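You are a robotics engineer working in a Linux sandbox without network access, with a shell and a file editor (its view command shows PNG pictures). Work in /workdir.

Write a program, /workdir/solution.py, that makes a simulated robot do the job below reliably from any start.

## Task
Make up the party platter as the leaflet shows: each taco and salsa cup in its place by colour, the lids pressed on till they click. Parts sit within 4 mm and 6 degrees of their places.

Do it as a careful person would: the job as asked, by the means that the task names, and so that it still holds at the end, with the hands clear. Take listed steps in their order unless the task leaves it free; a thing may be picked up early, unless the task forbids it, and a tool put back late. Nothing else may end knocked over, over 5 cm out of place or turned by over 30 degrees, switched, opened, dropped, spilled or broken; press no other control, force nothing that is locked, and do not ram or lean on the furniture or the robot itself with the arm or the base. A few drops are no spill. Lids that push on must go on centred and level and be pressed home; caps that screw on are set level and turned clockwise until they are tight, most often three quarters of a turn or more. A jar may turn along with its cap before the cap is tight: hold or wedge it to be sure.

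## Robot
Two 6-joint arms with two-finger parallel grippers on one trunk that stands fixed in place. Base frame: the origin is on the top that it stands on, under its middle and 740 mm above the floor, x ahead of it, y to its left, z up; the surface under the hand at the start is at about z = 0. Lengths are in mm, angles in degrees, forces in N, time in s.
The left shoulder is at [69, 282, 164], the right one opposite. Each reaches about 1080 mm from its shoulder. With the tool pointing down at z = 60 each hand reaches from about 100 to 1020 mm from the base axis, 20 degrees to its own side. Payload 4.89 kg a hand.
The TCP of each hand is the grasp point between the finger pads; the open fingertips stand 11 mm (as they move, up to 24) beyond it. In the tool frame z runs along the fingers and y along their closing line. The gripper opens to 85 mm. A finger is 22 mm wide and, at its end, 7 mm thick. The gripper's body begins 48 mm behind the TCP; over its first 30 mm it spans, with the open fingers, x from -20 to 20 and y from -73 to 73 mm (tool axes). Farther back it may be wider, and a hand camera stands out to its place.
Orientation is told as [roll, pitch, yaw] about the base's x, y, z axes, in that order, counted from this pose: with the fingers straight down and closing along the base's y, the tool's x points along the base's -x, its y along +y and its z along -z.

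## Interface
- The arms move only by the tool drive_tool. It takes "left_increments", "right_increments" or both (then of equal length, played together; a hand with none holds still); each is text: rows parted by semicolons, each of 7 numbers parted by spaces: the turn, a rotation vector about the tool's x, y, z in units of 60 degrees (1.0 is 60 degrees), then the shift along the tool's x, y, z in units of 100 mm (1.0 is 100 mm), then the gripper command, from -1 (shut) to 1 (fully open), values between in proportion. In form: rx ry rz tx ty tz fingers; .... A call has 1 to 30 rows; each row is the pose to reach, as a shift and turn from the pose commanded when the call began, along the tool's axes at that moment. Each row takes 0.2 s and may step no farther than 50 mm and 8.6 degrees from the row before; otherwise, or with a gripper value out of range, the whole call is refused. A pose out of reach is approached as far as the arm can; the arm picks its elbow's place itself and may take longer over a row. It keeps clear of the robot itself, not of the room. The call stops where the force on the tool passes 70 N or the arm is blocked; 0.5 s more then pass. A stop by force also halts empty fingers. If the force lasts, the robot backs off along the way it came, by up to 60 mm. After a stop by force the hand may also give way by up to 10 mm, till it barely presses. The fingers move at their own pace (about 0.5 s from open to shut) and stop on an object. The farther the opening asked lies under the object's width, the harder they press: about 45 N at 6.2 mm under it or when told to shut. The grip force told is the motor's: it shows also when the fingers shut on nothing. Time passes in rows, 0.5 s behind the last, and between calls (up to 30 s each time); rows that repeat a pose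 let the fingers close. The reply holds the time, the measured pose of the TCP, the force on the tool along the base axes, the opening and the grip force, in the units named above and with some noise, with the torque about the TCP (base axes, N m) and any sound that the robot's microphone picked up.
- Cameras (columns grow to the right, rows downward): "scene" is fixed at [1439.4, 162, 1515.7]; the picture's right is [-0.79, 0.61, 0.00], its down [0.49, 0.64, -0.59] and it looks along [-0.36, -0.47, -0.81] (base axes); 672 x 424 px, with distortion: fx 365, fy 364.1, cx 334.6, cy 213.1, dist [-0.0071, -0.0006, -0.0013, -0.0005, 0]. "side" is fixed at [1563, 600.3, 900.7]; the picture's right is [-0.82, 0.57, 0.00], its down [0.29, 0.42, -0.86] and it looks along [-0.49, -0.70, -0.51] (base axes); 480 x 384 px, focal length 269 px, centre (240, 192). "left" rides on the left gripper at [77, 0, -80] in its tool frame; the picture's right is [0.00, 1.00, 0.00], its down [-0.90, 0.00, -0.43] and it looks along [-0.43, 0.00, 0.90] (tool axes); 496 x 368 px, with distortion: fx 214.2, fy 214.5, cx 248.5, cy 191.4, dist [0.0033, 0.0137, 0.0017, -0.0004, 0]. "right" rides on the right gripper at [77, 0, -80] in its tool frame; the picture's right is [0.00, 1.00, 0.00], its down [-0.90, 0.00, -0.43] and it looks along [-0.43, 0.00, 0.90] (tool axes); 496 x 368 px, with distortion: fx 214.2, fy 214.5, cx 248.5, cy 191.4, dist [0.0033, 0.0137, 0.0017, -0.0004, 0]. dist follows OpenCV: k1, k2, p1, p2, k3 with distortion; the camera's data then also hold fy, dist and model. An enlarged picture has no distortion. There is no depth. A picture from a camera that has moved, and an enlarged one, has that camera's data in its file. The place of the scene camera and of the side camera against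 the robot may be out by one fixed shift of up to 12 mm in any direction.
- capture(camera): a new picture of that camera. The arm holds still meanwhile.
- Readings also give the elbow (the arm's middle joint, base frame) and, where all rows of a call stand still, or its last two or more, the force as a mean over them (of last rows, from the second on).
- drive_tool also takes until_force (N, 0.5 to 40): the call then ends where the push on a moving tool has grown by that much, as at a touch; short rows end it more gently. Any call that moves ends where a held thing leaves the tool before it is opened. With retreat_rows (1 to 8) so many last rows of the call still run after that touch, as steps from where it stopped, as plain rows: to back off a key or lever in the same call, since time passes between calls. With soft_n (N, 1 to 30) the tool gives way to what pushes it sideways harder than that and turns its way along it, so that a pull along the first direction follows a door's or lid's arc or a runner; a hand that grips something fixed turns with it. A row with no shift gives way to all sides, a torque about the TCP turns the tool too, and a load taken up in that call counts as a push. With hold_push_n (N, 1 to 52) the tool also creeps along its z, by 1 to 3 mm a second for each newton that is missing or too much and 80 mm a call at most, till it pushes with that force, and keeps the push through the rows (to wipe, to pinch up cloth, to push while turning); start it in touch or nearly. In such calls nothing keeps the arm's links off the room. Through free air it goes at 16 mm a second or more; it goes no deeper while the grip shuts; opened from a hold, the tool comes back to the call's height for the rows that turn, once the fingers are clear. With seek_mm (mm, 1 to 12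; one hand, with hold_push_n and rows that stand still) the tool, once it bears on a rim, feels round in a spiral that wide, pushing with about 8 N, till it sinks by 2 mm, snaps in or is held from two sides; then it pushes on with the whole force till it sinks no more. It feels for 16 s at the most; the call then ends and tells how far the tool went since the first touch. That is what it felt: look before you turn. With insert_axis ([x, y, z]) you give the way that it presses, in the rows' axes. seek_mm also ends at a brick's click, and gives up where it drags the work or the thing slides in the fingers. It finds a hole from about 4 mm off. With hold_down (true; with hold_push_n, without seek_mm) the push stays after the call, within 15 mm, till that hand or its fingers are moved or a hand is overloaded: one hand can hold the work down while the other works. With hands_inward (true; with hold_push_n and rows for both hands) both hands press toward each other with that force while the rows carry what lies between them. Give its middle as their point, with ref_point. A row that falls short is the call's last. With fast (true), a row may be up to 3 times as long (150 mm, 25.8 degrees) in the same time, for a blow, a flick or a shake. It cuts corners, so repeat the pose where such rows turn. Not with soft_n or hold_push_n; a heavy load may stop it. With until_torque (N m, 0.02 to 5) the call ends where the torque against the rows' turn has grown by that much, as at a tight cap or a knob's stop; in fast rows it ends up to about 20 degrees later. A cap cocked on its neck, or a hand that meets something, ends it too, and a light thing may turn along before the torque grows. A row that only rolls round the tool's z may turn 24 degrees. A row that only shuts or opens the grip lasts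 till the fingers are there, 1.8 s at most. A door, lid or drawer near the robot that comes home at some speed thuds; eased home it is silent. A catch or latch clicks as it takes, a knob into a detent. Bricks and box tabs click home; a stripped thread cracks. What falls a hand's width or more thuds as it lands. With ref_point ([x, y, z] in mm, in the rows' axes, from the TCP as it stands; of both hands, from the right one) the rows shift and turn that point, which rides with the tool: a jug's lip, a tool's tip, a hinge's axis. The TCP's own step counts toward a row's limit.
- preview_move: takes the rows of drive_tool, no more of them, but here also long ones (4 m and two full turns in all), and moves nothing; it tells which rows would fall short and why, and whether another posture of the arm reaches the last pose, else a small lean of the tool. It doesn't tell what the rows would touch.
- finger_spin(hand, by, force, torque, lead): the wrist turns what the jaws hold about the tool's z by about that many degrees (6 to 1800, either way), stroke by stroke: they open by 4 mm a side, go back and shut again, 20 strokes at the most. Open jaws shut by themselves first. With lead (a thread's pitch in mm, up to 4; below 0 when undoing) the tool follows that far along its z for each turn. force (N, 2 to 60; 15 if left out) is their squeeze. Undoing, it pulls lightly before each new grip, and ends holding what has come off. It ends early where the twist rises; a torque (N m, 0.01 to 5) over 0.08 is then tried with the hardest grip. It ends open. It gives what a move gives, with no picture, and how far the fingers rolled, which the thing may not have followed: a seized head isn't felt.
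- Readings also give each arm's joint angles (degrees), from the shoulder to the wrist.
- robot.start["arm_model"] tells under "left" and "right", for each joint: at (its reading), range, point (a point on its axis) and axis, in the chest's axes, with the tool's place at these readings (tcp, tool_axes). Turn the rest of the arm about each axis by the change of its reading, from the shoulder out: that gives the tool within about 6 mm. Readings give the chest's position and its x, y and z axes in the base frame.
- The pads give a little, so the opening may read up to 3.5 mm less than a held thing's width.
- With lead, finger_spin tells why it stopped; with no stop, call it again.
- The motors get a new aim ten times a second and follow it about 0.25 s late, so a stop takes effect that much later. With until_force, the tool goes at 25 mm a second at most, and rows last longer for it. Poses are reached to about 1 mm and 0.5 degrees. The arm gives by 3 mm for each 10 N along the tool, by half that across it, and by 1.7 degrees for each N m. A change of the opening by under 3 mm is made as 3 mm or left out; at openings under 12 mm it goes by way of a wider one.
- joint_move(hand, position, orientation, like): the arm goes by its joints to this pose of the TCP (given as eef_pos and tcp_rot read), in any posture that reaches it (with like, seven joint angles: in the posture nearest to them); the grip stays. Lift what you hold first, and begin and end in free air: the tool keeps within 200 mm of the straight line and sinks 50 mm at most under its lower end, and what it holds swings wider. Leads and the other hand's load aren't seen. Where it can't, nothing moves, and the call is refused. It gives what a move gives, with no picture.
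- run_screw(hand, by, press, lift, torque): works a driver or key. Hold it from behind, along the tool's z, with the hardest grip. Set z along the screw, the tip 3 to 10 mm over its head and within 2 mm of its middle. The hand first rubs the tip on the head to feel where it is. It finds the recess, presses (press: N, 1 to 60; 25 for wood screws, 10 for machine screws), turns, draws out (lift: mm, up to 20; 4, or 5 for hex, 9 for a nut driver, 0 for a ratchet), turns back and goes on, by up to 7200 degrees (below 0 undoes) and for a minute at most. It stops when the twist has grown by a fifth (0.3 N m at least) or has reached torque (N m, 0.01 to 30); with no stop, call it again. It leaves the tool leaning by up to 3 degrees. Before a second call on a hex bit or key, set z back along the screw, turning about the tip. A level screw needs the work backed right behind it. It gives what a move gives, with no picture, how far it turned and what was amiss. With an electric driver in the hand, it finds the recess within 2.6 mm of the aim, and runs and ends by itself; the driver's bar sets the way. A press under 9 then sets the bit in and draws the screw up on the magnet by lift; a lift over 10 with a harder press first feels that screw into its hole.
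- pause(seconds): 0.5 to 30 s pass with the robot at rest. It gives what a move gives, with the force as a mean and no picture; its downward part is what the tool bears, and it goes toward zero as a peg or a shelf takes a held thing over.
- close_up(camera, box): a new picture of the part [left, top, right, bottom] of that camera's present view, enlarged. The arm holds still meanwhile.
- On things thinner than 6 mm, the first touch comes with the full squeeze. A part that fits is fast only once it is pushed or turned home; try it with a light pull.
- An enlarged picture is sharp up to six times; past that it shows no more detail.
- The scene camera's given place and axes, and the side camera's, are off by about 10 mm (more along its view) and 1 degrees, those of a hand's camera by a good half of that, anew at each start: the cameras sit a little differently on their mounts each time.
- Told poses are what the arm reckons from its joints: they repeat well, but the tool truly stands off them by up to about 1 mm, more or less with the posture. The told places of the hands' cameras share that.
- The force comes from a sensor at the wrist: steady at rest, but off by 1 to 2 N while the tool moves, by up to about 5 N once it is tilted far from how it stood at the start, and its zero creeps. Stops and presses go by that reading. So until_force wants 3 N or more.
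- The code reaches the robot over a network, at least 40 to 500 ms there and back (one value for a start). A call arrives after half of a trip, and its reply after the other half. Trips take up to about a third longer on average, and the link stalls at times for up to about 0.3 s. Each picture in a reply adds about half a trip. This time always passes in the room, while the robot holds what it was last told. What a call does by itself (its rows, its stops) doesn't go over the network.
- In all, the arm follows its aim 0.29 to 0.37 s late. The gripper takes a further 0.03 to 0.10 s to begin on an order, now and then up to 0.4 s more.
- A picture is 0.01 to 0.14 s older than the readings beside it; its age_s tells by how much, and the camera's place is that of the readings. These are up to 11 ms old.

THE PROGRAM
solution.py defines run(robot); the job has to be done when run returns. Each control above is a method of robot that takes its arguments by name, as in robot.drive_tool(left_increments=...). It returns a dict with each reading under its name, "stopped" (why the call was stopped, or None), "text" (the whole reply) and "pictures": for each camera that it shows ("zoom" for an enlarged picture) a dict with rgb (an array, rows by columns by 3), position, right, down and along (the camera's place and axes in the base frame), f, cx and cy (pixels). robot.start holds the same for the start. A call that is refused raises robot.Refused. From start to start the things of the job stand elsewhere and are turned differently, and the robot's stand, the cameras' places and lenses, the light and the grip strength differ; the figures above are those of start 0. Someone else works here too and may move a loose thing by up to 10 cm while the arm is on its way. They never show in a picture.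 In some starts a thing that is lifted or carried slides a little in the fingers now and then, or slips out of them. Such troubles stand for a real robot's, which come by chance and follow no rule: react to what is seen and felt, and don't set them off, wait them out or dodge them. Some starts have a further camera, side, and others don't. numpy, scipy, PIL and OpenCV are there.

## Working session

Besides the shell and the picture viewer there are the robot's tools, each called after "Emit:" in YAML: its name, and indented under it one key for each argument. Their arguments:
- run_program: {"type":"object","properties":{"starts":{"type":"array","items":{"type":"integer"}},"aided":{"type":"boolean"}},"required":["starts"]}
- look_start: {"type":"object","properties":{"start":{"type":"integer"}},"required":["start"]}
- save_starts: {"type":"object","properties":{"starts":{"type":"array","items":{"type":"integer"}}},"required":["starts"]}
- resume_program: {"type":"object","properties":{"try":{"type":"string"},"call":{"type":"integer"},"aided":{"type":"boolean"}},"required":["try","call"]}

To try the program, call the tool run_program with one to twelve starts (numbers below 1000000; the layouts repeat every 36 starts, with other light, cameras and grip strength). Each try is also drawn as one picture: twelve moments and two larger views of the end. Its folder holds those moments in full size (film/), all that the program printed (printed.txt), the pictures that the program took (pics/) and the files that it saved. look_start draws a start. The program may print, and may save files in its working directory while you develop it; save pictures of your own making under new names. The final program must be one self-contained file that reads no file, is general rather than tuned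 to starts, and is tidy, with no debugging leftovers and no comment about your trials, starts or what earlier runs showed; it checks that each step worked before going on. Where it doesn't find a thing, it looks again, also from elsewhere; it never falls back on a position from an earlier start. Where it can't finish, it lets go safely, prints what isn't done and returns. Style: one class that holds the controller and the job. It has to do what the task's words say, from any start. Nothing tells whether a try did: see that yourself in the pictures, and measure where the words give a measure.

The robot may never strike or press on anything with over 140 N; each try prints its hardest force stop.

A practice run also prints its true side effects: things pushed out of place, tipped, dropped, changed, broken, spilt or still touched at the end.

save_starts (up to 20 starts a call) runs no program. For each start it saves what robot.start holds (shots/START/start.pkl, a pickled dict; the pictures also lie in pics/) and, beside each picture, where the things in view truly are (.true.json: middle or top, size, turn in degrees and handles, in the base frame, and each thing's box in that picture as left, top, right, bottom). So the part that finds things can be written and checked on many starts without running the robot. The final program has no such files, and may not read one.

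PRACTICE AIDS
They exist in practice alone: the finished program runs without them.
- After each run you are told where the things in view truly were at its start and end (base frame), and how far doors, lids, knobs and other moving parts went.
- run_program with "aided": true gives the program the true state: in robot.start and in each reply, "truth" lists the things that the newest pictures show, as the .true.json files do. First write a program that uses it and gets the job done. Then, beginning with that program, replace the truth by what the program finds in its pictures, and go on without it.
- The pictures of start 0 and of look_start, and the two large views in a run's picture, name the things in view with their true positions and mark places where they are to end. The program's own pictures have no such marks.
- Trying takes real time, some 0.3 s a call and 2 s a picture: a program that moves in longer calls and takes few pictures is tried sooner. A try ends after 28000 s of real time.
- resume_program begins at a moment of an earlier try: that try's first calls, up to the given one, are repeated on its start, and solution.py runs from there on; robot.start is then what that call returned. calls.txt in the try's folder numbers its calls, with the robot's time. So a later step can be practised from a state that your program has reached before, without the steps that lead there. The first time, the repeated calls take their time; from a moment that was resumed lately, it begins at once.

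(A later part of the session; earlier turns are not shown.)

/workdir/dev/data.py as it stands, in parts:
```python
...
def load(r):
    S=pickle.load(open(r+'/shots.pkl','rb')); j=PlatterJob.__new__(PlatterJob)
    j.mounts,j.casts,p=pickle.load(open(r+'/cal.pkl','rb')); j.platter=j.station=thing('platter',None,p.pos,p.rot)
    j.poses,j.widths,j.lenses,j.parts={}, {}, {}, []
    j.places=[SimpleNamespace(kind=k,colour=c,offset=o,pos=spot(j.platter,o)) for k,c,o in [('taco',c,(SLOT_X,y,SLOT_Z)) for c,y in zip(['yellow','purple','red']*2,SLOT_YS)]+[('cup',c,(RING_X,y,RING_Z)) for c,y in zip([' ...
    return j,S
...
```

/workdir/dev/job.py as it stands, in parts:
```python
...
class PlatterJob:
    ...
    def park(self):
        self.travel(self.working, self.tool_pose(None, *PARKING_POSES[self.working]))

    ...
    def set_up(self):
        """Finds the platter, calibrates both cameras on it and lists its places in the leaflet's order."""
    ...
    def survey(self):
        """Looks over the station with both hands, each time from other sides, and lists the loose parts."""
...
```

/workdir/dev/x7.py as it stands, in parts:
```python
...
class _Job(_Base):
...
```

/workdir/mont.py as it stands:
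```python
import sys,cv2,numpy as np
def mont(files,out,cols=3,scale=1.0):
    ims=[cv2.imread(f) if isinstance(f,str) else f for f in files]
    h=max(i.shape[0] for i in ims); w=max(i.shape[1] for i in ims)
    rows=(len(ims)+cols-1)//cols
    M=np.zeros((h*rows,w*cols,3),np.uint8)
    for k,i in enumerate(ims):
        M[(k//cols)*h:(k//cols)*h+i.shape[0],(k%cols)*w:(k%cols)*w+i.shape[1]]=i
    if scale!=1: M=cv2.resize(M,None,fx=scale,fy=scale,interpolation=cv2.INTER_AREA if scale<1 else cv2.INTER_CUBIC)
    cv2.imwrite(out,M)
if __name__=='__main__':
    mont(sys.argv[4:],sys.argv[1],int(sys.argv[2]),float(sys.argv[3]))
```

View /workdir/runs/040_start32/film.png

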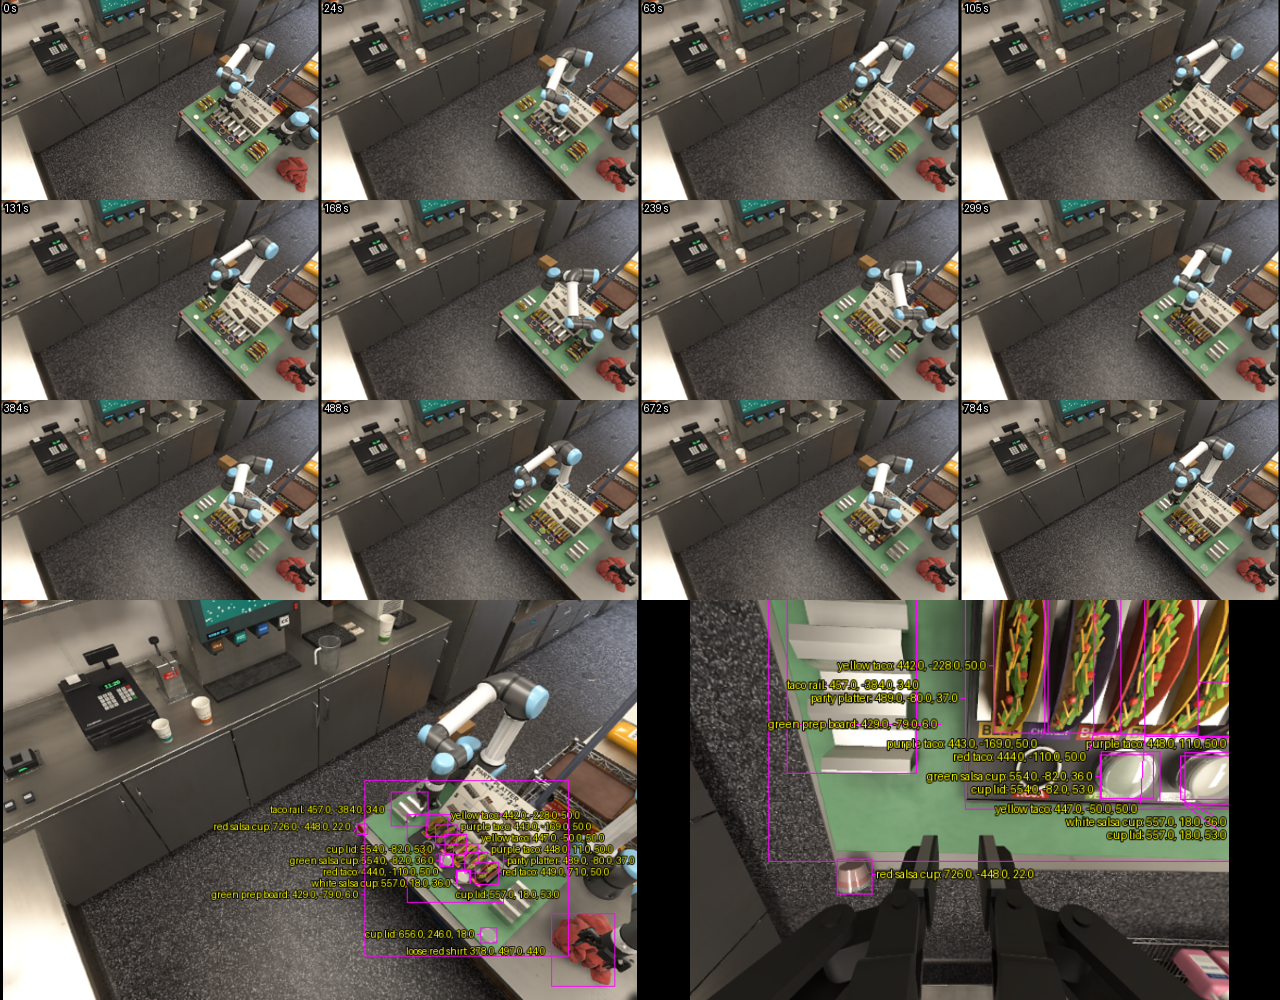

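View /workdir/runs/040_start35/film.png

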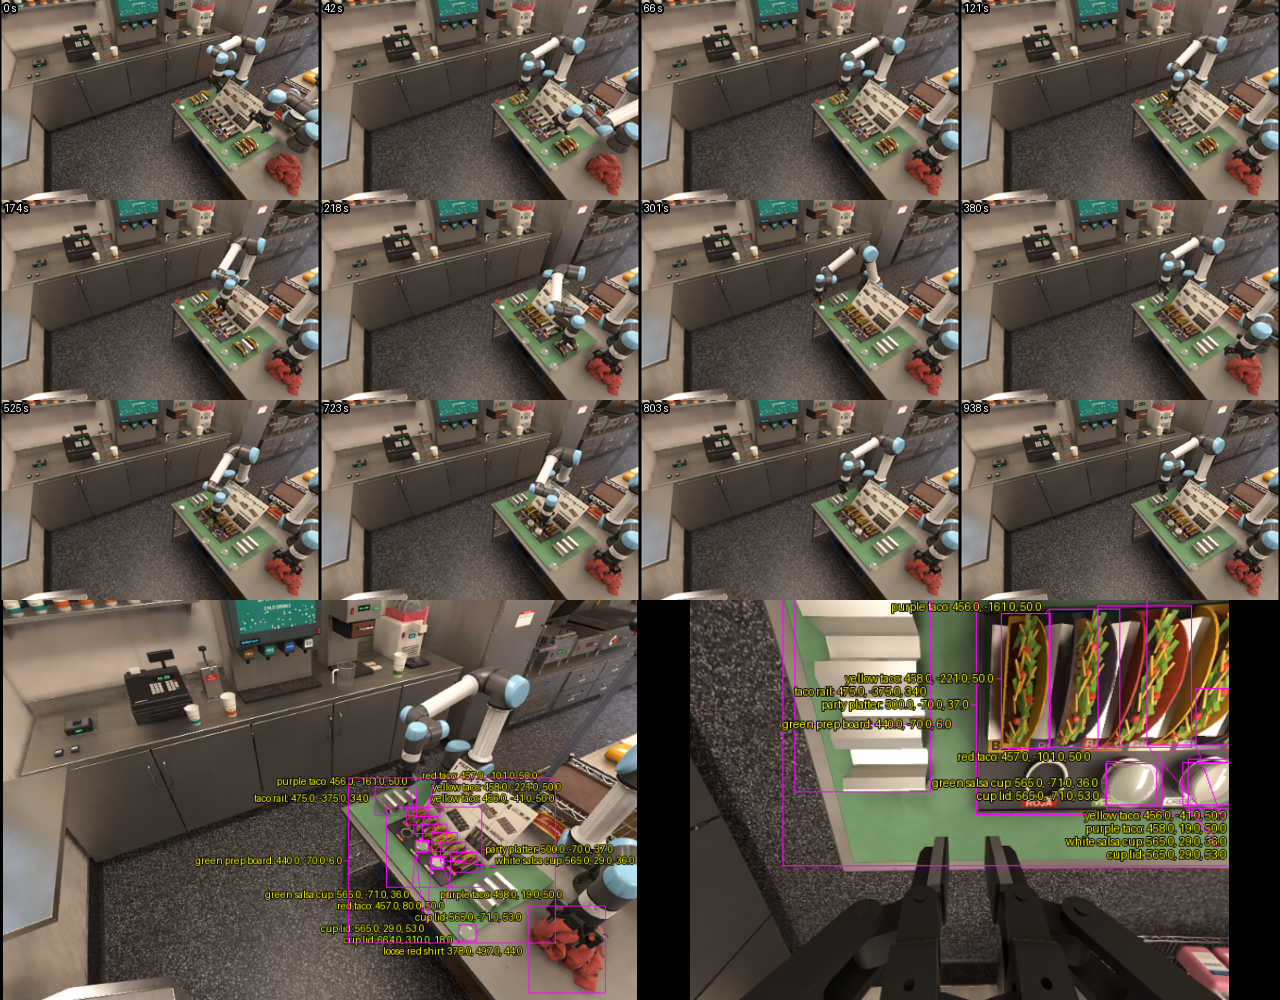

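```bash
cd /workdir; cat dev/mk.sh dev/rec.py dev/replay.py dev/calls.py; ls runs/040_start32/pics | head -50; cat runs/040_start32/pics/003_right.json
```

```text
#!/bin/sh
cd /workdir; if [ "$1" = final ]; then cp dev/job.py solution.py; else cat dev/job.py dev/rec.py > solution.py; fi; python3 -m py_compile solution.py


# ---- practice recorder (not part of the final program)
import pickle as _pk, time as _tm, traceback as _tb
class _Rec:
    def __init__(s, r):
        s.r = r; s.Refused = r.Refused; s.start = r.start; s.log = [('start', {}, r.start)]; s.truth = r.start.get('truth'); s.t = 0; s.n = 0
    def __getattr__(s, k):
        def f(**kw):
            out = getattr(s.r, k)(**kw); s.log.append((k, kw, out)); s.n += 1
            s.truth = out.get('truth') or s.truth; s.t = out.get('t', s.t)
            for key in out:
                if 'leant' in key: print('!!! LEANT', s.n, key, out[key], out.get('right_eef_pos'), out.get('right_tcp_rot'))
            if 'left the tool' in str(out.get('stopped')): print('!!! parted', s.n)
            if s.n > 700: raise KeyboardInterrupt
            if out.get('heard') and out['heard'] != 'snap': print('!!! heard', s.n, out['heard'])
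            return out
        return f
class _Job(PlatterJob):
    def err(s, part):
        T = [t for t in (s.robot.truth or []) if (t['name'].endswith('taco') if part.kind == 'taco' else ('lid' in t['name']) if part.kind == 'lid' else 'salsa' in t['name'])]
        if not T: return ''
        c = spot(part, [0, 0, {'taco': 29, 'cup': 17, 'lid': 6.5}[part.kind]])
        t = min(T, key=lambda t: np.linalg.norm(c - t['centre']))
        return 'err%s T%d/%d' % (np.round(c - t['centre'], 1), tilt(part.rot), t.get('tilt', 0)) + (' y%.0f' % wrap(heading(part.rot) + 90 - t['yaw']) if part.kind == 'taco' else '')
    def say(s, *a): s.lines.append(' '.join(map(str, (s.robot.n, *a))))
    def loc(s, p): return np.round((p - s.station.pos) @ s.station.rot).astype(int)
    def locate(s, view, part):
        old = part.pos; ok = super().locate(view, part)
        s.say('  locate', part.kind, part.colour, ok, s.loc(part.pos), 'd%.1f' % apart(old, part.pos), 's%.2f' % part.support, 'T%.0f' % tilt(part.rot), s.err(part))
        if not ok or apart(old, part.pos) > 12: print(s.lines[-1])
        return ok
    def survey(s):
        super().survey()
        for p in s.parts: s.say('  survey', p.kind, p.colour, s.loc(p.pos), 's%.2f' % p.support, 'T%.0f' % tilt(p.rot), 'h%.0f' % heading(p.rot), len(p.views))
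        print(s.robot.n, 'survey', s.surveys, 'missing', [s.missing(k) for k in KINDS])
    def pick_up(s, part):
        p = super().pick_up(part); h = p.hand
        s.say('grip', h, 'yaw %.0f lean %d cost %.0f' % (heading(p.rot @ DOWN), p.lean, p.cost), 'w', s.widths[h], 'f', s.reading[h + '_gripper_force'], np.round(part.grip.pos, 1))
        if p.cost > 70 or p.lean: print(s.lines[-1])
        return p
    def check_grip(s, view):
        old = s.load.grip.pos; super().check_grip(view); s.follow_load(view.hand)
        s.say('  held', np.round(s.load.grip.pos - old, 1), s.err(s.load))
    def platter_stays(s, view):
        sight = s.fit([view], s.platter, [5, 5, 0, 0, 0, 1]); ok = super().platter_stays(view)
        s.say('  platter', ok, np.round(sight.pos - s.platter.pos, 1), 's%.2f' % sight.support)
        if not ok: print(s.lines[-1])
        return ok
    def set_down(s, hand, pos, rot, height):
        ok = super().set_down(hand, pos, rot, height)
        s.say('  down', hand, s.loc(pos), ok, 'dz %.1f' % (s.poses[hand][0] - s.pose_for(s.load, pos, rot))[2], bool(s.reading['stopped']))
        if not ok: print(s.lines[-1])
        return ok
    def seated(s, part, place, tol):
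        ok = super().seated(part, place, tol); s.say('seated', ok, np.round(part.pos - place.pos, 1))
        if not ok and apart(part.pos, place.pos) < 30: print(s.lines[-1], part.kind)
        return ok
    def press(s, lid, place):
        n = len(s.robot.log); super().press(lid, place); ok = s.clicked
        s.say('press', ok, [(o['right_eef_pos'][2], round(o['right_ft_force'][2])) for k, kw, o in s.robot.log[n:] if 'until_force' in kw])
        if not ok: print(s.lines[-1])
        return ok
def run(robot):
    r = _Rec(robot); j = _Job(r); j.lines = []
    try: j.run()
    finally:
        open('log.txt', 'w').write('\n'.join(j.lines) + '\n')
        _pk.dump(r.log, open('rec.pkl', 'wb')); print('t', r.t, 'calls', r.n)
"""Replays a recorded try: gives the job object as it was at each capture."""
import pickle,glob,numpy as np,os,sys
import job
from job import *
from data import crop,mont
np.set_printoptions(precision=2,suppress=True,linewidth=200)
def rec(r): return pickle.load(open(glob.glob('/workdir/runs/'+r+'/rec.pkl')[0],'rb'))
class Done(BaseException): pass
class Tape:
    Refused=RuntimeError
    def __init__(s,L): s.L=L; s.start=L[0][2]; s.n=0
    def __getattr__(s,k):
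        def f(**kw):
            s.n+=1
            if s.L[s.n][0]!=k: raise Done(f'diverged at {s.n}')
            return s.L[s.n][2]
        return f
def setup(r):
    L=rec(r); j=PlatterJob(Tape(L)); j.set_up(); return j,L
def view_at(j,L,n):
    m=max(i for i in range(n) if 'right_eef_pos' in L[i][2]); j.note(L[m][2])
    h=L[n][1]['camera']; return j.make_view(h,L[n][2]['pictures'][h])
import pickle, sys, numpy as np
run, a, b = sys.argv[1], int(sys.argv[2]), int(sys.argv[3])
log = pickle.load(open(f'/workdir/runs/{run}/rec.pkl', 'rb'))
for i in range(a, b + 1):
    k, kw, o = log[i]
    if k != 'drive_tool': print(i, k); continue
    h = 'right' if 'right_increments' in kw else 'left'
    rows = kw[h + '_increments'].split(';')
    print(i, h, len(rows), 'g%.0f' % ((float(rows[-1].split()[-1]) + 1) * 42.5), {x: y for x, y in kw.items() if 'incr' not in x}, 't', o['t'], o[h + '_eef_pos'], 'w', o[h + '_grip_width'], 'gf', o[h + '_gripper_force'], 'F', o[h + '_ft_force'], o.get('heard') or '', (o['stopped'] or '')[:110])
000_left.json
000_left.png
000_right.json
000_right.png
000_scene.json
000_scene.png
000_side.json
000_side.png
004_right.json
004_right.png
006_right.json
006_right.png
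009_right.json
009_right.png
011_right.json
011_right.png
014_right.json
014_right.png
017_right.json
017_right.png
021_left.json
021_left.png
024_left.json
024_left.png
026_left.json
026_left.png
030_left.json
030_left.png
033_left.json
033_left.png
035_left.json
035_left.png
039_right.json
039_right.png
042_right.json
042_right.png
045_right.json
045_right.png
047_right.json
047_right.png
050_right.json
050_right.png
052_right.json
052_right.png
055_right.json
055_right.png
057_right.json
057_right.png
061_right.json
061_right.pngcat: runs/040_start32/pics/003_right.json: No such file or directory
```

```bash
cd /workdir
cat dev/data.py; cat runs/040_start32/pics/050_right.json; ls runs/040_start32/pics | grep png | tr '\n' ' '; ls shots | tr '\n' ' '
```

```text
import pickle,glob,numpy as np,os,sys
import job
from job import *
sys.path.append('/workdir')
from mont import mont
np.set_printoptions(precision=2,suppress=True,linewidth=200)
RUNS=sorted(os.path.dirname(f) for f in glob.glob('/workdir/runs/01[234]*/shots.pkl'))
def load(r):
    S=pickle.load(open(r+'/shots.pkl','rb')); j=PlatterJob.__new__(PlatterJob)
    j.mounts,j.casts,p=pickle.load(open(r+'/cal.pkl','rb')); j.platter=j.station=thing('platter',None,p.pos,p.rot)
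    j.poses,j.widths,j.lenses,j.parts={}, {}, {}, []
    j.places=[SimpleNamespace(kind=k,colour=c,offset=o,pos=spot(j.platter,o)) for k,c,o in [('taco',c,(SLOT_X,y,SLOT_Z)) for c,y in zip(['yellow','purple','red']*2,SLOT_YS)]+[('cup',c,(RING_X,y,RING_Z)) for c,y in zip(['red','green','white'],RING_YS)]+[('lid',None,(RING_X,y,LID_Z)) for y in RING_YS]]
    return j,S
def view(j,s):
    h=s['cam']; j.poses[h]=s['pose'][h]; j.widths[h]=s['w'][h]; j.lenses[h]=(s['pic']['position']-s['pose'][h][0])@s['pose'][h][1]
    return j.make_view(h,s['pic'])
def truth_parts(s):
    out=[]
    for t in s['truth'] or []:
        n=t['name']
        k='taco' if n.endswith('taco') else 'lid' if 'lid' in n else 'cup' if 'cup' in n else None
        if not k: continue
        h={'taco':28.5,'cup':16.5,'lid':6}[k]
        p=thing(k,n.split()[0] if k!='lid' else None,np.array(t['centre'])-[0,0,h+.5*(k!='lid')],turn(t['yaw']-90) if k=='taco' else np.eye(3)); p.tilt=t.get('tilt',0); p.centre=np.array(t['centre']); out.append(p)
    return out
def target(j,s,kind):
    P=[p for p in truth_parts(s) if p.kind==kind]; q=s['pose'][s['cam']][0]
    return min(P,key=lambda p:np.linalg.norm((p.pos-q)[:2])) if P else None
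def crop(j,v,centre,half,pts=(),scale=4,size=None):
    u=j.project(v,np.array(centre,float)); 
    size=size or (2*half*scale,2*half*scale)
    M=np.array([[scale,0,size[0]/2-scale*u[0]],[0,scale,size[1]/2-scale*u[1]]])
    im=cv2.warpAffine(np.uint8(v.rgb[...,::-1]),M,size,flags=cv2.INTER_CUBIC)
    for P,c in pts:
        for p in P: cv2.circle(im,tuple(np.int32((M@np.r_[p,1])*16)),14,c,-1,cv2.LINE_AA,4)
    return im
{"position": [343.6, -397.5, 318.2], "right": [0.0218, 0.9998, -0.0033], "down": [0.9015, -0.0182, 0.4325], "along": [0.4324, -0.0125, -0.9017], "f": 214.2, "cx": 248.5, "cy": 191.4, "fy": 214.5, "dist": [0.0033, 0.0137, 0.0017, -0.0004, 0], "model": "radial", "age_s": 0.097}000_left.png 000_right.png 000_scene.png 000_side.png 004_right.png 006_right.png 009_right.png 011_right.png 014_right.png 017_right.png 021_left.png 024_left.png 026_left.png 030_left.png 033_left.png 035_left.png 039_right.png 042_right.png 045_right.png 047_right.png 050_right.png 052_right.png 055_right.png 057_right.png 061_right.png 065_right.png 071_right.png 073_right.png 076_right.png 079_right.png 083_right.png 089_right.png 093_right.png 095_right.png 098_right.png 102_right.png 108_right.png 111_right.png 114_right.png 117_right.png 121_right.png 126_right.png 129_right.png 131_right.png 134_right.png 138_right.png 143_right.png 146_right.png 148_right.png 151_right.png 155_right.png 160_right.png 162_right.png 165_right.png 167_right.png 170_left.png 172_left.png 177_right.png 179_right.png 182_right.png 184_right.png 186_right.png 188_right.png 192_left.png 194_left.png 198_right.png 201_right.png 204_right.png 206_right.png 208_right.png 212_left.png 214_left.png 217_right.png 220_right.png 222_right.png 224_right.png 226_right.png 228_right.png 232_left.png 234_left.png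 238_right.png 240_right.png 243_right.png 245_right.png 247_right.png 249_right.png 251_right.png 254_right.png 257_right.png 260_right.png 265_right.png 267_right.png 269_right.png 272_right.png 274_right.png 277_right.png 280_right.png 285_right.png 287_right.png 290_right.png 292_right.png 294_right.png 297_right.png 300_right.png 305_right.png 316_right.png 318_right.png 321_right.png 324_right.png 330_right.png 340_right.png 342_right.png 344_right.png 348_right.png 350_right.png 352_right.png 355_left.png 357_left.png 360_right.png 362_right.png 365_right.png 367_right.png 369_right.png 371_right.png 374_left.png 376_left.png 379_right.png 382_right.png 384_right.png 386_right.png 388_right.png 391_left.png 393_left.png 396_right.png 399_right.png 401_right.png 403_right.png 405_right.png 407_right.png 410_left.png 412_left.png 417_right.png 419_right.png 421_right.png 424_right.png 426_right.png 428_right.png 430_right.png 432_right.png 434_right.png 0 1 10 11 12 13 14 15 16 17 18 19 2 20 21 22 23 24 25 3 4 5 6 7 8 9 
```

Emit:
save_starts:
  starts: [26,27,28,29,30,31,32,33,34,35]

```text
shots/26: start.pkl, pics/000_scene.true.json, pics/000_right.true.json, pics/000_left.true.json, pics/000_side.true.json
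shots/27: start.pkl, pics/000_scene.true.json, pics/000_right.true.json, pics/000_left.true.json, pics/000_side.true.json
shots/28: start.pkl, pics/000_scene.true.json, pics/000_right.true.json, pics/000_left.true.json, pics/000_side.true.json
shots/29: start.pkl, pics/000_scene.true.json, pics/000_right.true.json, pics/000_left.true.json, pics/000_side.true.json
shots/30: start.pkl, pics/000_scene.true.json, pics/000_right.true.json, pics/000_left.true.json, pics/000_side.true.json
shots/31: start.pkl, pics/000_scene.true.json, pics/000_right.true.json, pics/000_left.true.json, pics/000_side.true.json
shots/32: start.pkl, pics/000_scene.true.json, pics/000_right.true.json, pics/000_left.true.json, pics/000_side.true.json
shots/33: start.pkl, pics/000_scene.true.json, pics/000_right.true.json, pics/000_left.true.json, pics/000_side.true.json
shots/34: start.pkl, pics/000_scene.true.json, pics/000_right.true.json, pics/000_left.true.json, pics/000_side.true.json
shots/35: start.pkl, pics/000_scene.true.json, pics/000_right.true.json, pics/000_left.true.json, pics/000_side.true.json
```

```bash
cd /workdir && cat mont.py; python3 - <<'E'
import json,glob
for s in (32,35):
    for f in sorted(glob.glob(f'shots/{s}/pics/*.true.json')):
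        d=json.load(open(f)); 
        items=d if isinstance(d,list) else d.get('things',d)
        for t in items:
            if 'red salsa' in t['name'] or 'board' in t['name']: print(s,f[-20:],t)
E
python3 - <<'E'
import cv2,sys
sys.path.insert(0,'/workdir')
ims=[cv2.imread(f'/workdir/runs/040_start32/pics/{n}_right.png') for n in ('039','042','045','047','050','052')]
import numpy as np
cv2.imwrite('/workdir/v.png',np.vstack([np.hstack(ims[:3]),np.hstack(ims[3:])]))
E
```

```text
import sys,cv2,numpy as np
def mont(files,out,cols=3,scale=1.0):
    ims=[cv2.imread(f) if isinstance(f,str) else f for f in files]
    h=max(i.shape[0] for i in ims); w=max(i.shape[1] for i in ims)
    rows=(len(ims)+cols-1)//cols
    M=np.zeros((h*rows,w*cols,3),np.uint8)
    for k,i in enumerate(ims):
        M[(k//cols)*h:(k//cols)*h+i.shape[0],(k%cols)*w:(k%cols)*w+i.shape[1]]=i
    if scale!=1: M=cv2.resize(M,None,fx=scale,fy=scale,interpolation=cv2.INTER_AREA if scale<1 else cv2.INTER_CUBIC)
    cv2.imwrite(out,M)
if __name__=='__main__':
    mont(sys.argv[4:],sys.argv[1],int(sys.argv[2]),float(sys.argv[3]))
32 s/000_left.true.json {'name': 'red salsa cup', 'centre': [726.0, -448.0, 22.0], 'size': [52.0, 52.0, 33.0], 'yaw': -80.0, 'tilt': 78, 'foot_top_z': [-17.0, 60.0]}
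32 s/000_left.true.json {'name': 'green prep board', 'centre': [429.0, -79.0, 6.0], 'size': [780.0, 540.0, 12.0], 'yaw': 89.0, 'tilt': 0, 'foot_top_z': [0.0, 12.0], 'box': [-26, -12, 301, 217]}
32 /000_right.true.json {'name': 'red salsa cup', 'centre': [726.0, -448.0, 22.0], 'size': [52.0, 52.0, 33.0], 'yaw': -80.0, 'tilt': 78, 'foot_top_z': [-17.0, 60.0], 'box': [85, 232, 119, 260]}
32 /000_right.true.json {'name': 'green prep board', 'centre': [429.0, -79.0, 6.0], 'size': [780.0, 540.0, 12.0], 'yaw': 89.0, 'tilt': 0, 'foot_top_z': [0.0, 12.0], 'box': [-8, -12, 522, 234]}
32 /000_scene.true.json {'name': 'red salsa cup', 'centre': [726.0, -448.0, 22.0], 'size': [52.0, 52.0, 33.0], 'yaw': -80.0, 'tilt': 78, 'foot_top_z': [-17.0, 60.0], 'box': [375, 237, 386, 248]}
32 /000_scene.true.json {'name': 'green prep board', 'centre': [429.0, -79.0, 6.0], 'size': [780.0, 540.0, 12.0], 'yaw': 89.0, 'tilt': 0, 'foot_top_z': [0.0, 12.0], 'box': [383, 184, 594, 377]}
32 s/000_side.true.json {'name': 'red salsa cup', 'centre': [726.0, -448.0, 22.0], 'size': [52.0, 52.0, 33.0], 'yaw': -80.0, 'tilt': 78, 'foot_top_z': [-17.0, 60.0], 'box': [250, 213, 261, 223]}
32 s/000_side.true.json {'name': 'green prep board', 'centre': [429.0, -79.0, 6.0], 'size': [780.0, 540.0, 12.0], 'yaw': 89.0, 'tilt': 0, 'foot_top_z': [0.0, 12.0], 'box': [261, 200, 480, 317]}
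35 s/000_left.true.json {'name': 'red salsa cup', 'centre': [674.0, -452.0, 29.0], 'size': [52.0, 52.0, 33.0], 'yaw': -98.0, 'tilt': 0, 'foot_top_z': [12.0, 45.0]}
35 s/000_left.true.json {'name': 'green prep board', 'centre': [440.0, -70.0, 6.0], 'size': [780.0, 540.0, 12.0], 'yaw': 90.0, 'tilt': 0, 'foot_top_z': [0.0, 12.0], 'box': [-26, -12, 308, 238]}
35 /000_right.true.json {'name': 'red salsa cup', 'centre': [674.0, -452.0, 29.0], 'size': [52.0, 52.0, 33.0], 'yaw': -98.0, 'tilt': 0, 'foot_top_z': [12.0, 45.0], 'box': [102, 193, 133, 220]}
35 /000_right.true.json {'name': 'green prep board', 'centre': [440.0, -70.0, 6.0], 'size': [780.0, 540.0, 12.0], 'yaw': 90.0, 'tilt': 0, 'foot_top_z': [0.0, 12.0], 'box': [68, -12, 522, 216]}
35 /000_scene.true.json {'name': 'red salsa cup', 'centre': [674.0, -452.0, 29.0], 'size': [52.0, 52.0, 33.0], 'yaw': -98.0, 'tilt': 0, 'foot_top_z': [12.0, 45.0], 'box': [368, 211, 379, 221]}
35 /000_scene.true.json {'name': 'green prep board', 'centre': [440.0, -70.0, 6.0], 'size': [780.0, 540.0, 12.0], 'yaw': 90.0, 'tilt': 0, 'foot_top_z': [0.0, 12.0], 'box': [366, 188, 585, 363]}
35 s/000_side.true.json {'name': 'red salsa cup', 'centre': [674.0, -452.0, 29.0], 'size': [52.0, 52.0, 33.0], 'yaw': -98.0, 'tilt': 0, 'foot_top_z': [12.0, 45.0], 'box': [259, 202, 269, 210]}
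35 s/000_side.true.json {'name': 'green prep board', 'centre': [440.0, -70.0, 6.0], 'size': [780.0, 540.0, 12.0], 'yaw': 90.0, 'tilt': 0, 'foot_top_z': [0.0, 12.0], 'box': [257, 197, 470, 278]}
```

View /workdir/v.png

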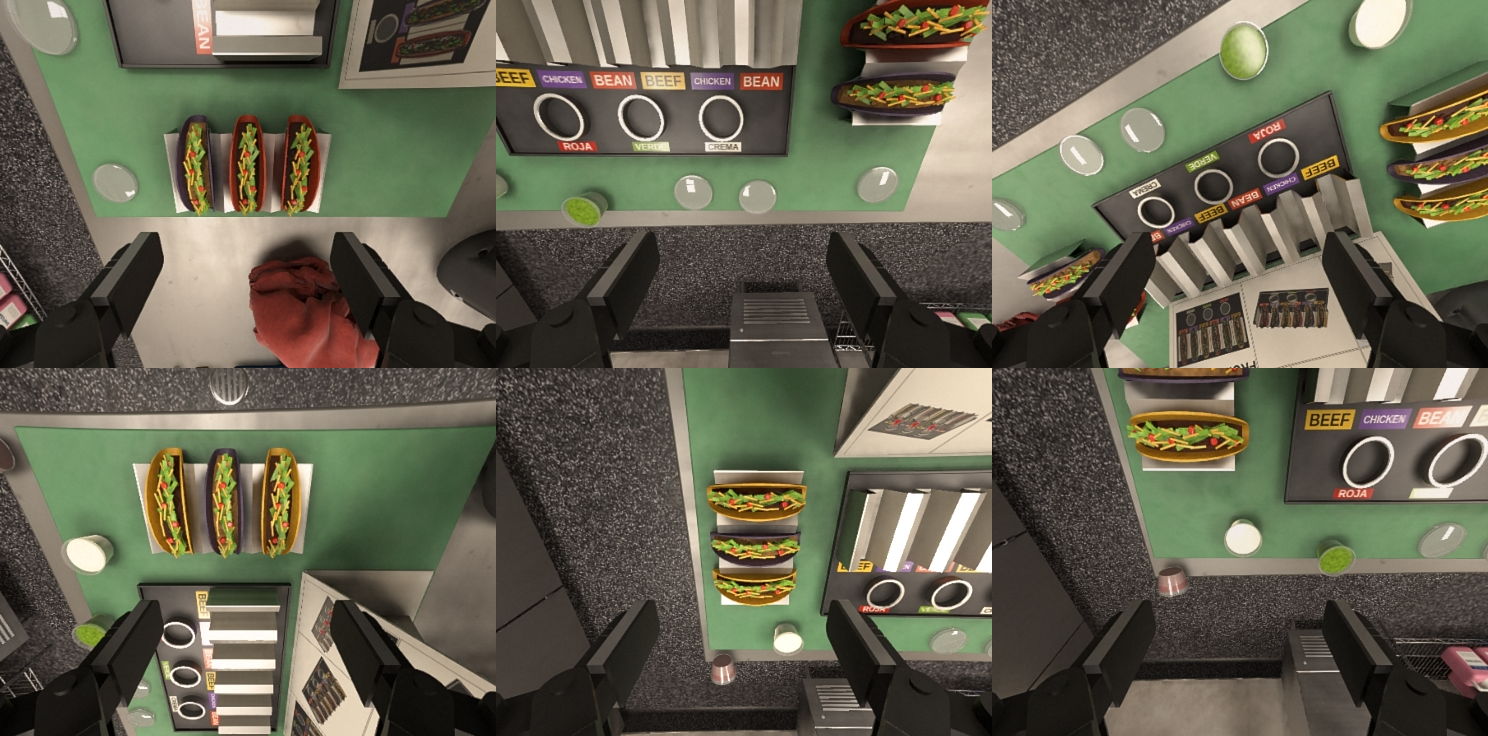

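```bash
cd /workdir && python3 - <<'E'
import json,glob,os
for f in sorted(glob.glob('runs/040_start35/pics/*right.json')):
    d=json.load(open(f)); n=int(os.path.basename(f)[:3])
    if 150<n<235: print(n,d['position'],d['along'],end=' | ')
E
echo; awk '$2>285 && $2<345' runs/040_start35/calls.txt | tr '\n' ';'; ls runs/040_start35/film
```

```text
153 [415.4, 156.7, 244.8] [0.0031, 0.4316, -0.902] | 155 [414.7, 157.1, 186.9] [0.007, 0.432, -0.9019] | 158 [414.5, 155.6, 158.9] [0.0004, 0.4309, -0.9025] | 162 [378.7, 77.6, 228.7] [0.4277, 0.0038, -0.9039] | 167 [378.2, 78.9, 229.8] [0.4279, 0.0001, -0.9038] | 169 [448.3, -170.7, 239.7] [0.4316, -0.003, -0.902] | 172 [447.1, -71.1, 238.5] [0.4347, 0.0027, -0.9006] | 174 [447.7, 28.3, 239.3] [0.4271, 0.0052, -0.9042] | 176 [597.6, -452.2, 220.7] [0.4296, 0.0005, -0.903] | 178 [596.1, -451.7, 160.7] [0.43, -0.0032, -0.9028] | 182 [596.8, -452.5, 133.7] [0.43, 0.0002, -0.9029] | 187 [569.2, -384.2, 229.2] [0.4339, -0.0017, -0.901] | 189 [606.8, -450.0, 248.7] [0.2185, 0.3686, -0.9035] | 192 [607.9, -318.6, 249.6] [0.216, -0.3695, -0.9038] | 194 [537.9, -384.1, 278.7] [0.4316, 0.0011, -0.9021] | 203 [420.5, 154.8, 298.6] [0.3031, 0.3017, -0.904] | 205 [544.8, 112.6, 319.1] [0.3039, -0.3005, -0.904] | 207 [625.3, -203.2, 318.5] [-0.1462, 0.4056, -0.9022] | 209 [396.3, -415.1, 299.5] [0.3074, 0.3013, -0.9027] | 212 [385.9, -336.8, 319.6] [0.3062, -0.3011, -0.9031] | 214 [539.0, -260.2, 307.6] [0.3886, -0.3848, -0.8372] | 223 [529.0, 154.2, 299.2] [-0.3034, 0.3025, -0.9036] | 225 [545.1, 5.0, 319.7] [0.304, 0.3058, -0.9023] | 227 [504.6, -415.3, 299.1] [-0.3051, 0.3013, -0.9034] | 230 [386.6, -445.8, 318.6] [0.3093, 0.3039, -0.9011] | 232 [539.1, -382.0, 306.9] [0.3862, 0.3933, -0.8344] | 
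140 286.0 s drive_tool;141 286.4 s capture;142 289.0 s drive_tool;143 289.4 s capture;144 294.4 s drive_tool;145 294.8 s capture;146 297.1 s drive_tool;147 297.6 s capture;148 299.3 s drive_tool;149 301.5 s drive_tool;150 301.9 s capture;151 304.4 s drive_tool;152 306.4 s drive_tool;153 308.2 s drive_tool;154 310.0 s drive_tool;155 310.4 s capture;156 313.9 s drive_tool;157 314.3 s capture;158 319.4 s drive_tool;159 319.9 s capture;160 323.2 s drive_tool;161 323.6 s capture;162 326.2 s drive_tool;163 329.0 s drive_tool;164 329.4 s capture;165 332.1 s drive_tool;166 332.5 s capture;167 335.3 s drive_tool;168 339.4 s drive_tool;169 339.8 s capture;170 344.0 s drive_tool;171 344.5 s capture;00_0s.png
01_42s.png
02_66s.png
03_121s.png
04_174s.png
05_218s.png
06_301s.png
07_380s.png
08_525s.png
09_723s.png
10_803s.png
11_938s.png
```

```bash
cd /workdir && python3 mont.py v.png 3 1.0 runs/040_start35/pics/{176,178,182,187,189,194}_right.png
```

```text
(no output)
```

View /workdir/v.png

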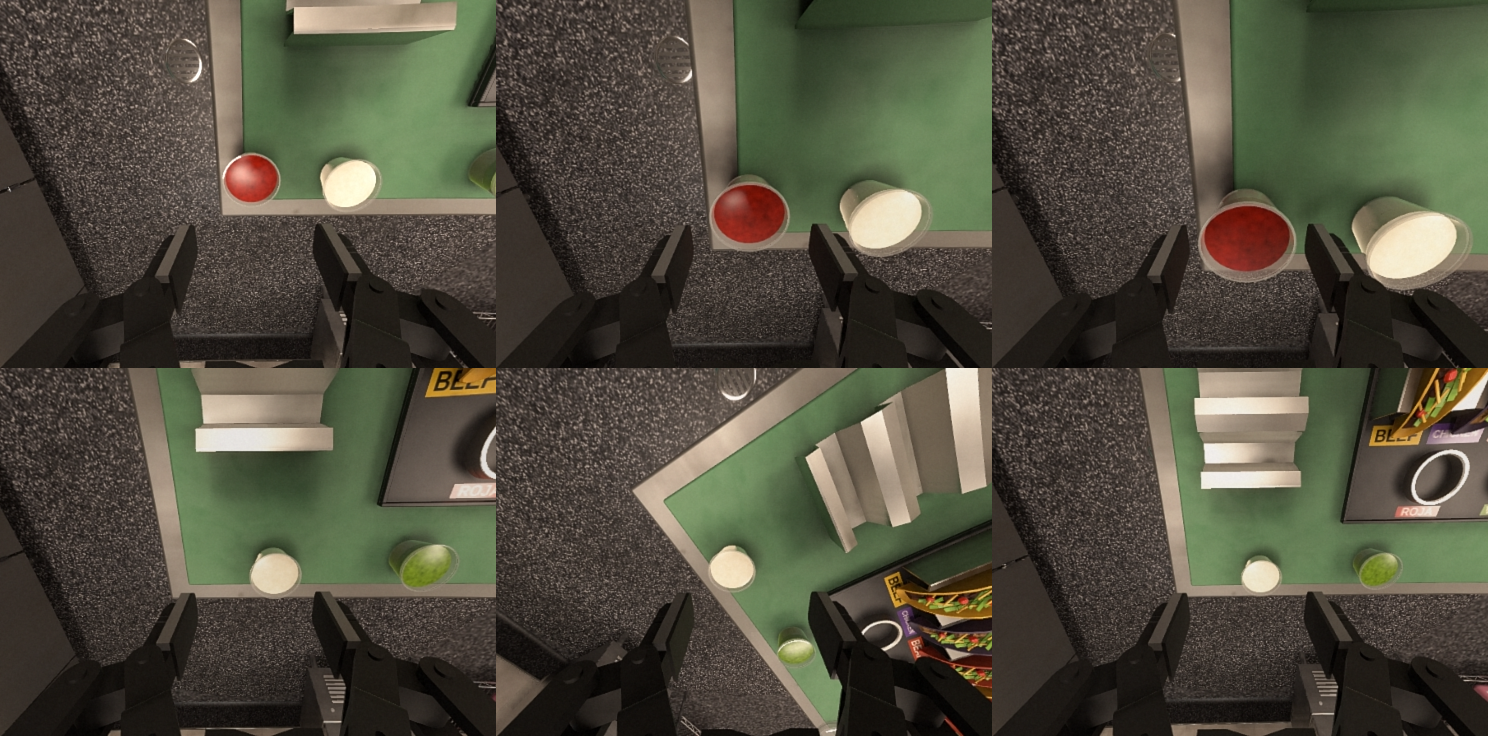

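```bash
cd /workdir && cat dev/xr.py | head -60; cat dev/x7.py; cat > dev/x8.py <<'E'


# experiment: only set up and survey four times
def _run(s):
    s.set_up()
    for _ in range(4): s.survey()
    s.park()
_Job.run = _run
E
cat dev/job.py dev/rec.py dev/x8.py > solution.py
```

```text
# ---- experiment harness
import pickle as _pk
class _R:
    def __init__(s, r): s.r = r; s.Refused = r.Refused; s.log = [('start', {}, r.start)]; s.truth = r.start.get('truth'); s.n = 0
    def __getattr__(s, k):
        def f(**kw):
            out = getattr(s.r, k)(**kw); s.log.append((k, kw, out)); s.n += 1
            s.truth = out.get('truth') or s.truth
            for key in out:
                if 'leant' in key: print('!!! LEANT', s.n, key, out[key])
            if out.get('heard'): print('!!! heard', s.n, out['heard'])
            return out
        return f
def resumed(robot, state, cls=PlatterJob):
    j = cls.__new__(cls); j.robot = _R(robot); j.poses, j.widths, j.openings = {}, {}, {}; j.clicked = False
    j.note(robot.start); j.openings = {h: round(j.widths[h]) for h in j.widths}
    j.working = 'right'; j.load = None; j.parts = []; j.surveys = 0
    vars(j).update(_pk.load(open(state, 'rb')))
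    return j
def show(j, tag, name='yellow taco', cam=None):
    if cam: j.robot.capture(camera=cam)
    else: j.look('right')
    T = [(t['centre'], t.get('tilt'), t['yaw']) for t in j.robot.truth if t['name'] == name and np.linalg.norm(np.array(t['centre']) - j.poses['right'][0]) < 150]
    r = j.reading
    print(j.robot.n, tag, T, r['right_eef_pos'], r['right_tcp_rot'], 'w', r['right_grip_width'], 'f', r['right_gripper_force'], r['right_ft_force'])

# ---- practice only: lets go of some parts in mid-carry
_Base = _Job
class _Job(_Base):
    def put_in(s, place):
        if not hasattr(s, 'plan_'):
            seed = int(abs(s.robot.start['left_eef_pos'][0] * 10 + s.platter.pos[1]))
            s.rng = np.random.default_rng(seed)
            s.plan_ = {int(s.rng.choice([1, 2, 4, 5])), int(s.rng.integers(6, 9)), int(s.rng.integers(9, 12))}
        i = [p is place for p in s.places].index(True)
        if i in s.plan_:
            s.plan_.remove(i)
            rot = s.platter.rot @ DOWN; start = s.poses['right']
            end = s.pose_for(s.load, place.pos + 62 * UP, rot), rot
            steps = way(start, end, 20); pos, r = steps[int(s.rng.integers(2, len(steps) - 2))]
            rise = {'taco': 62, 'cup': 42, 'lid': 42}[place.kind]
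            s.travel('right', (np.r_[pos[:2], max(start[0][2] + rise, s.pose_for(s.load, (s.skyline(pos, 40, s.others(s.load)) + 9) * UP, r)[2])], r))
            load, s.load = s.load, None
            s.set_fingers('right', s.release); s.load = load
            print(s.robot.n, 'DROPPED', s.name(place), s.loc(s.poses['right'][0]))
            raise Setback('it slipped out of the fingers')
        super().put_in(place)
```

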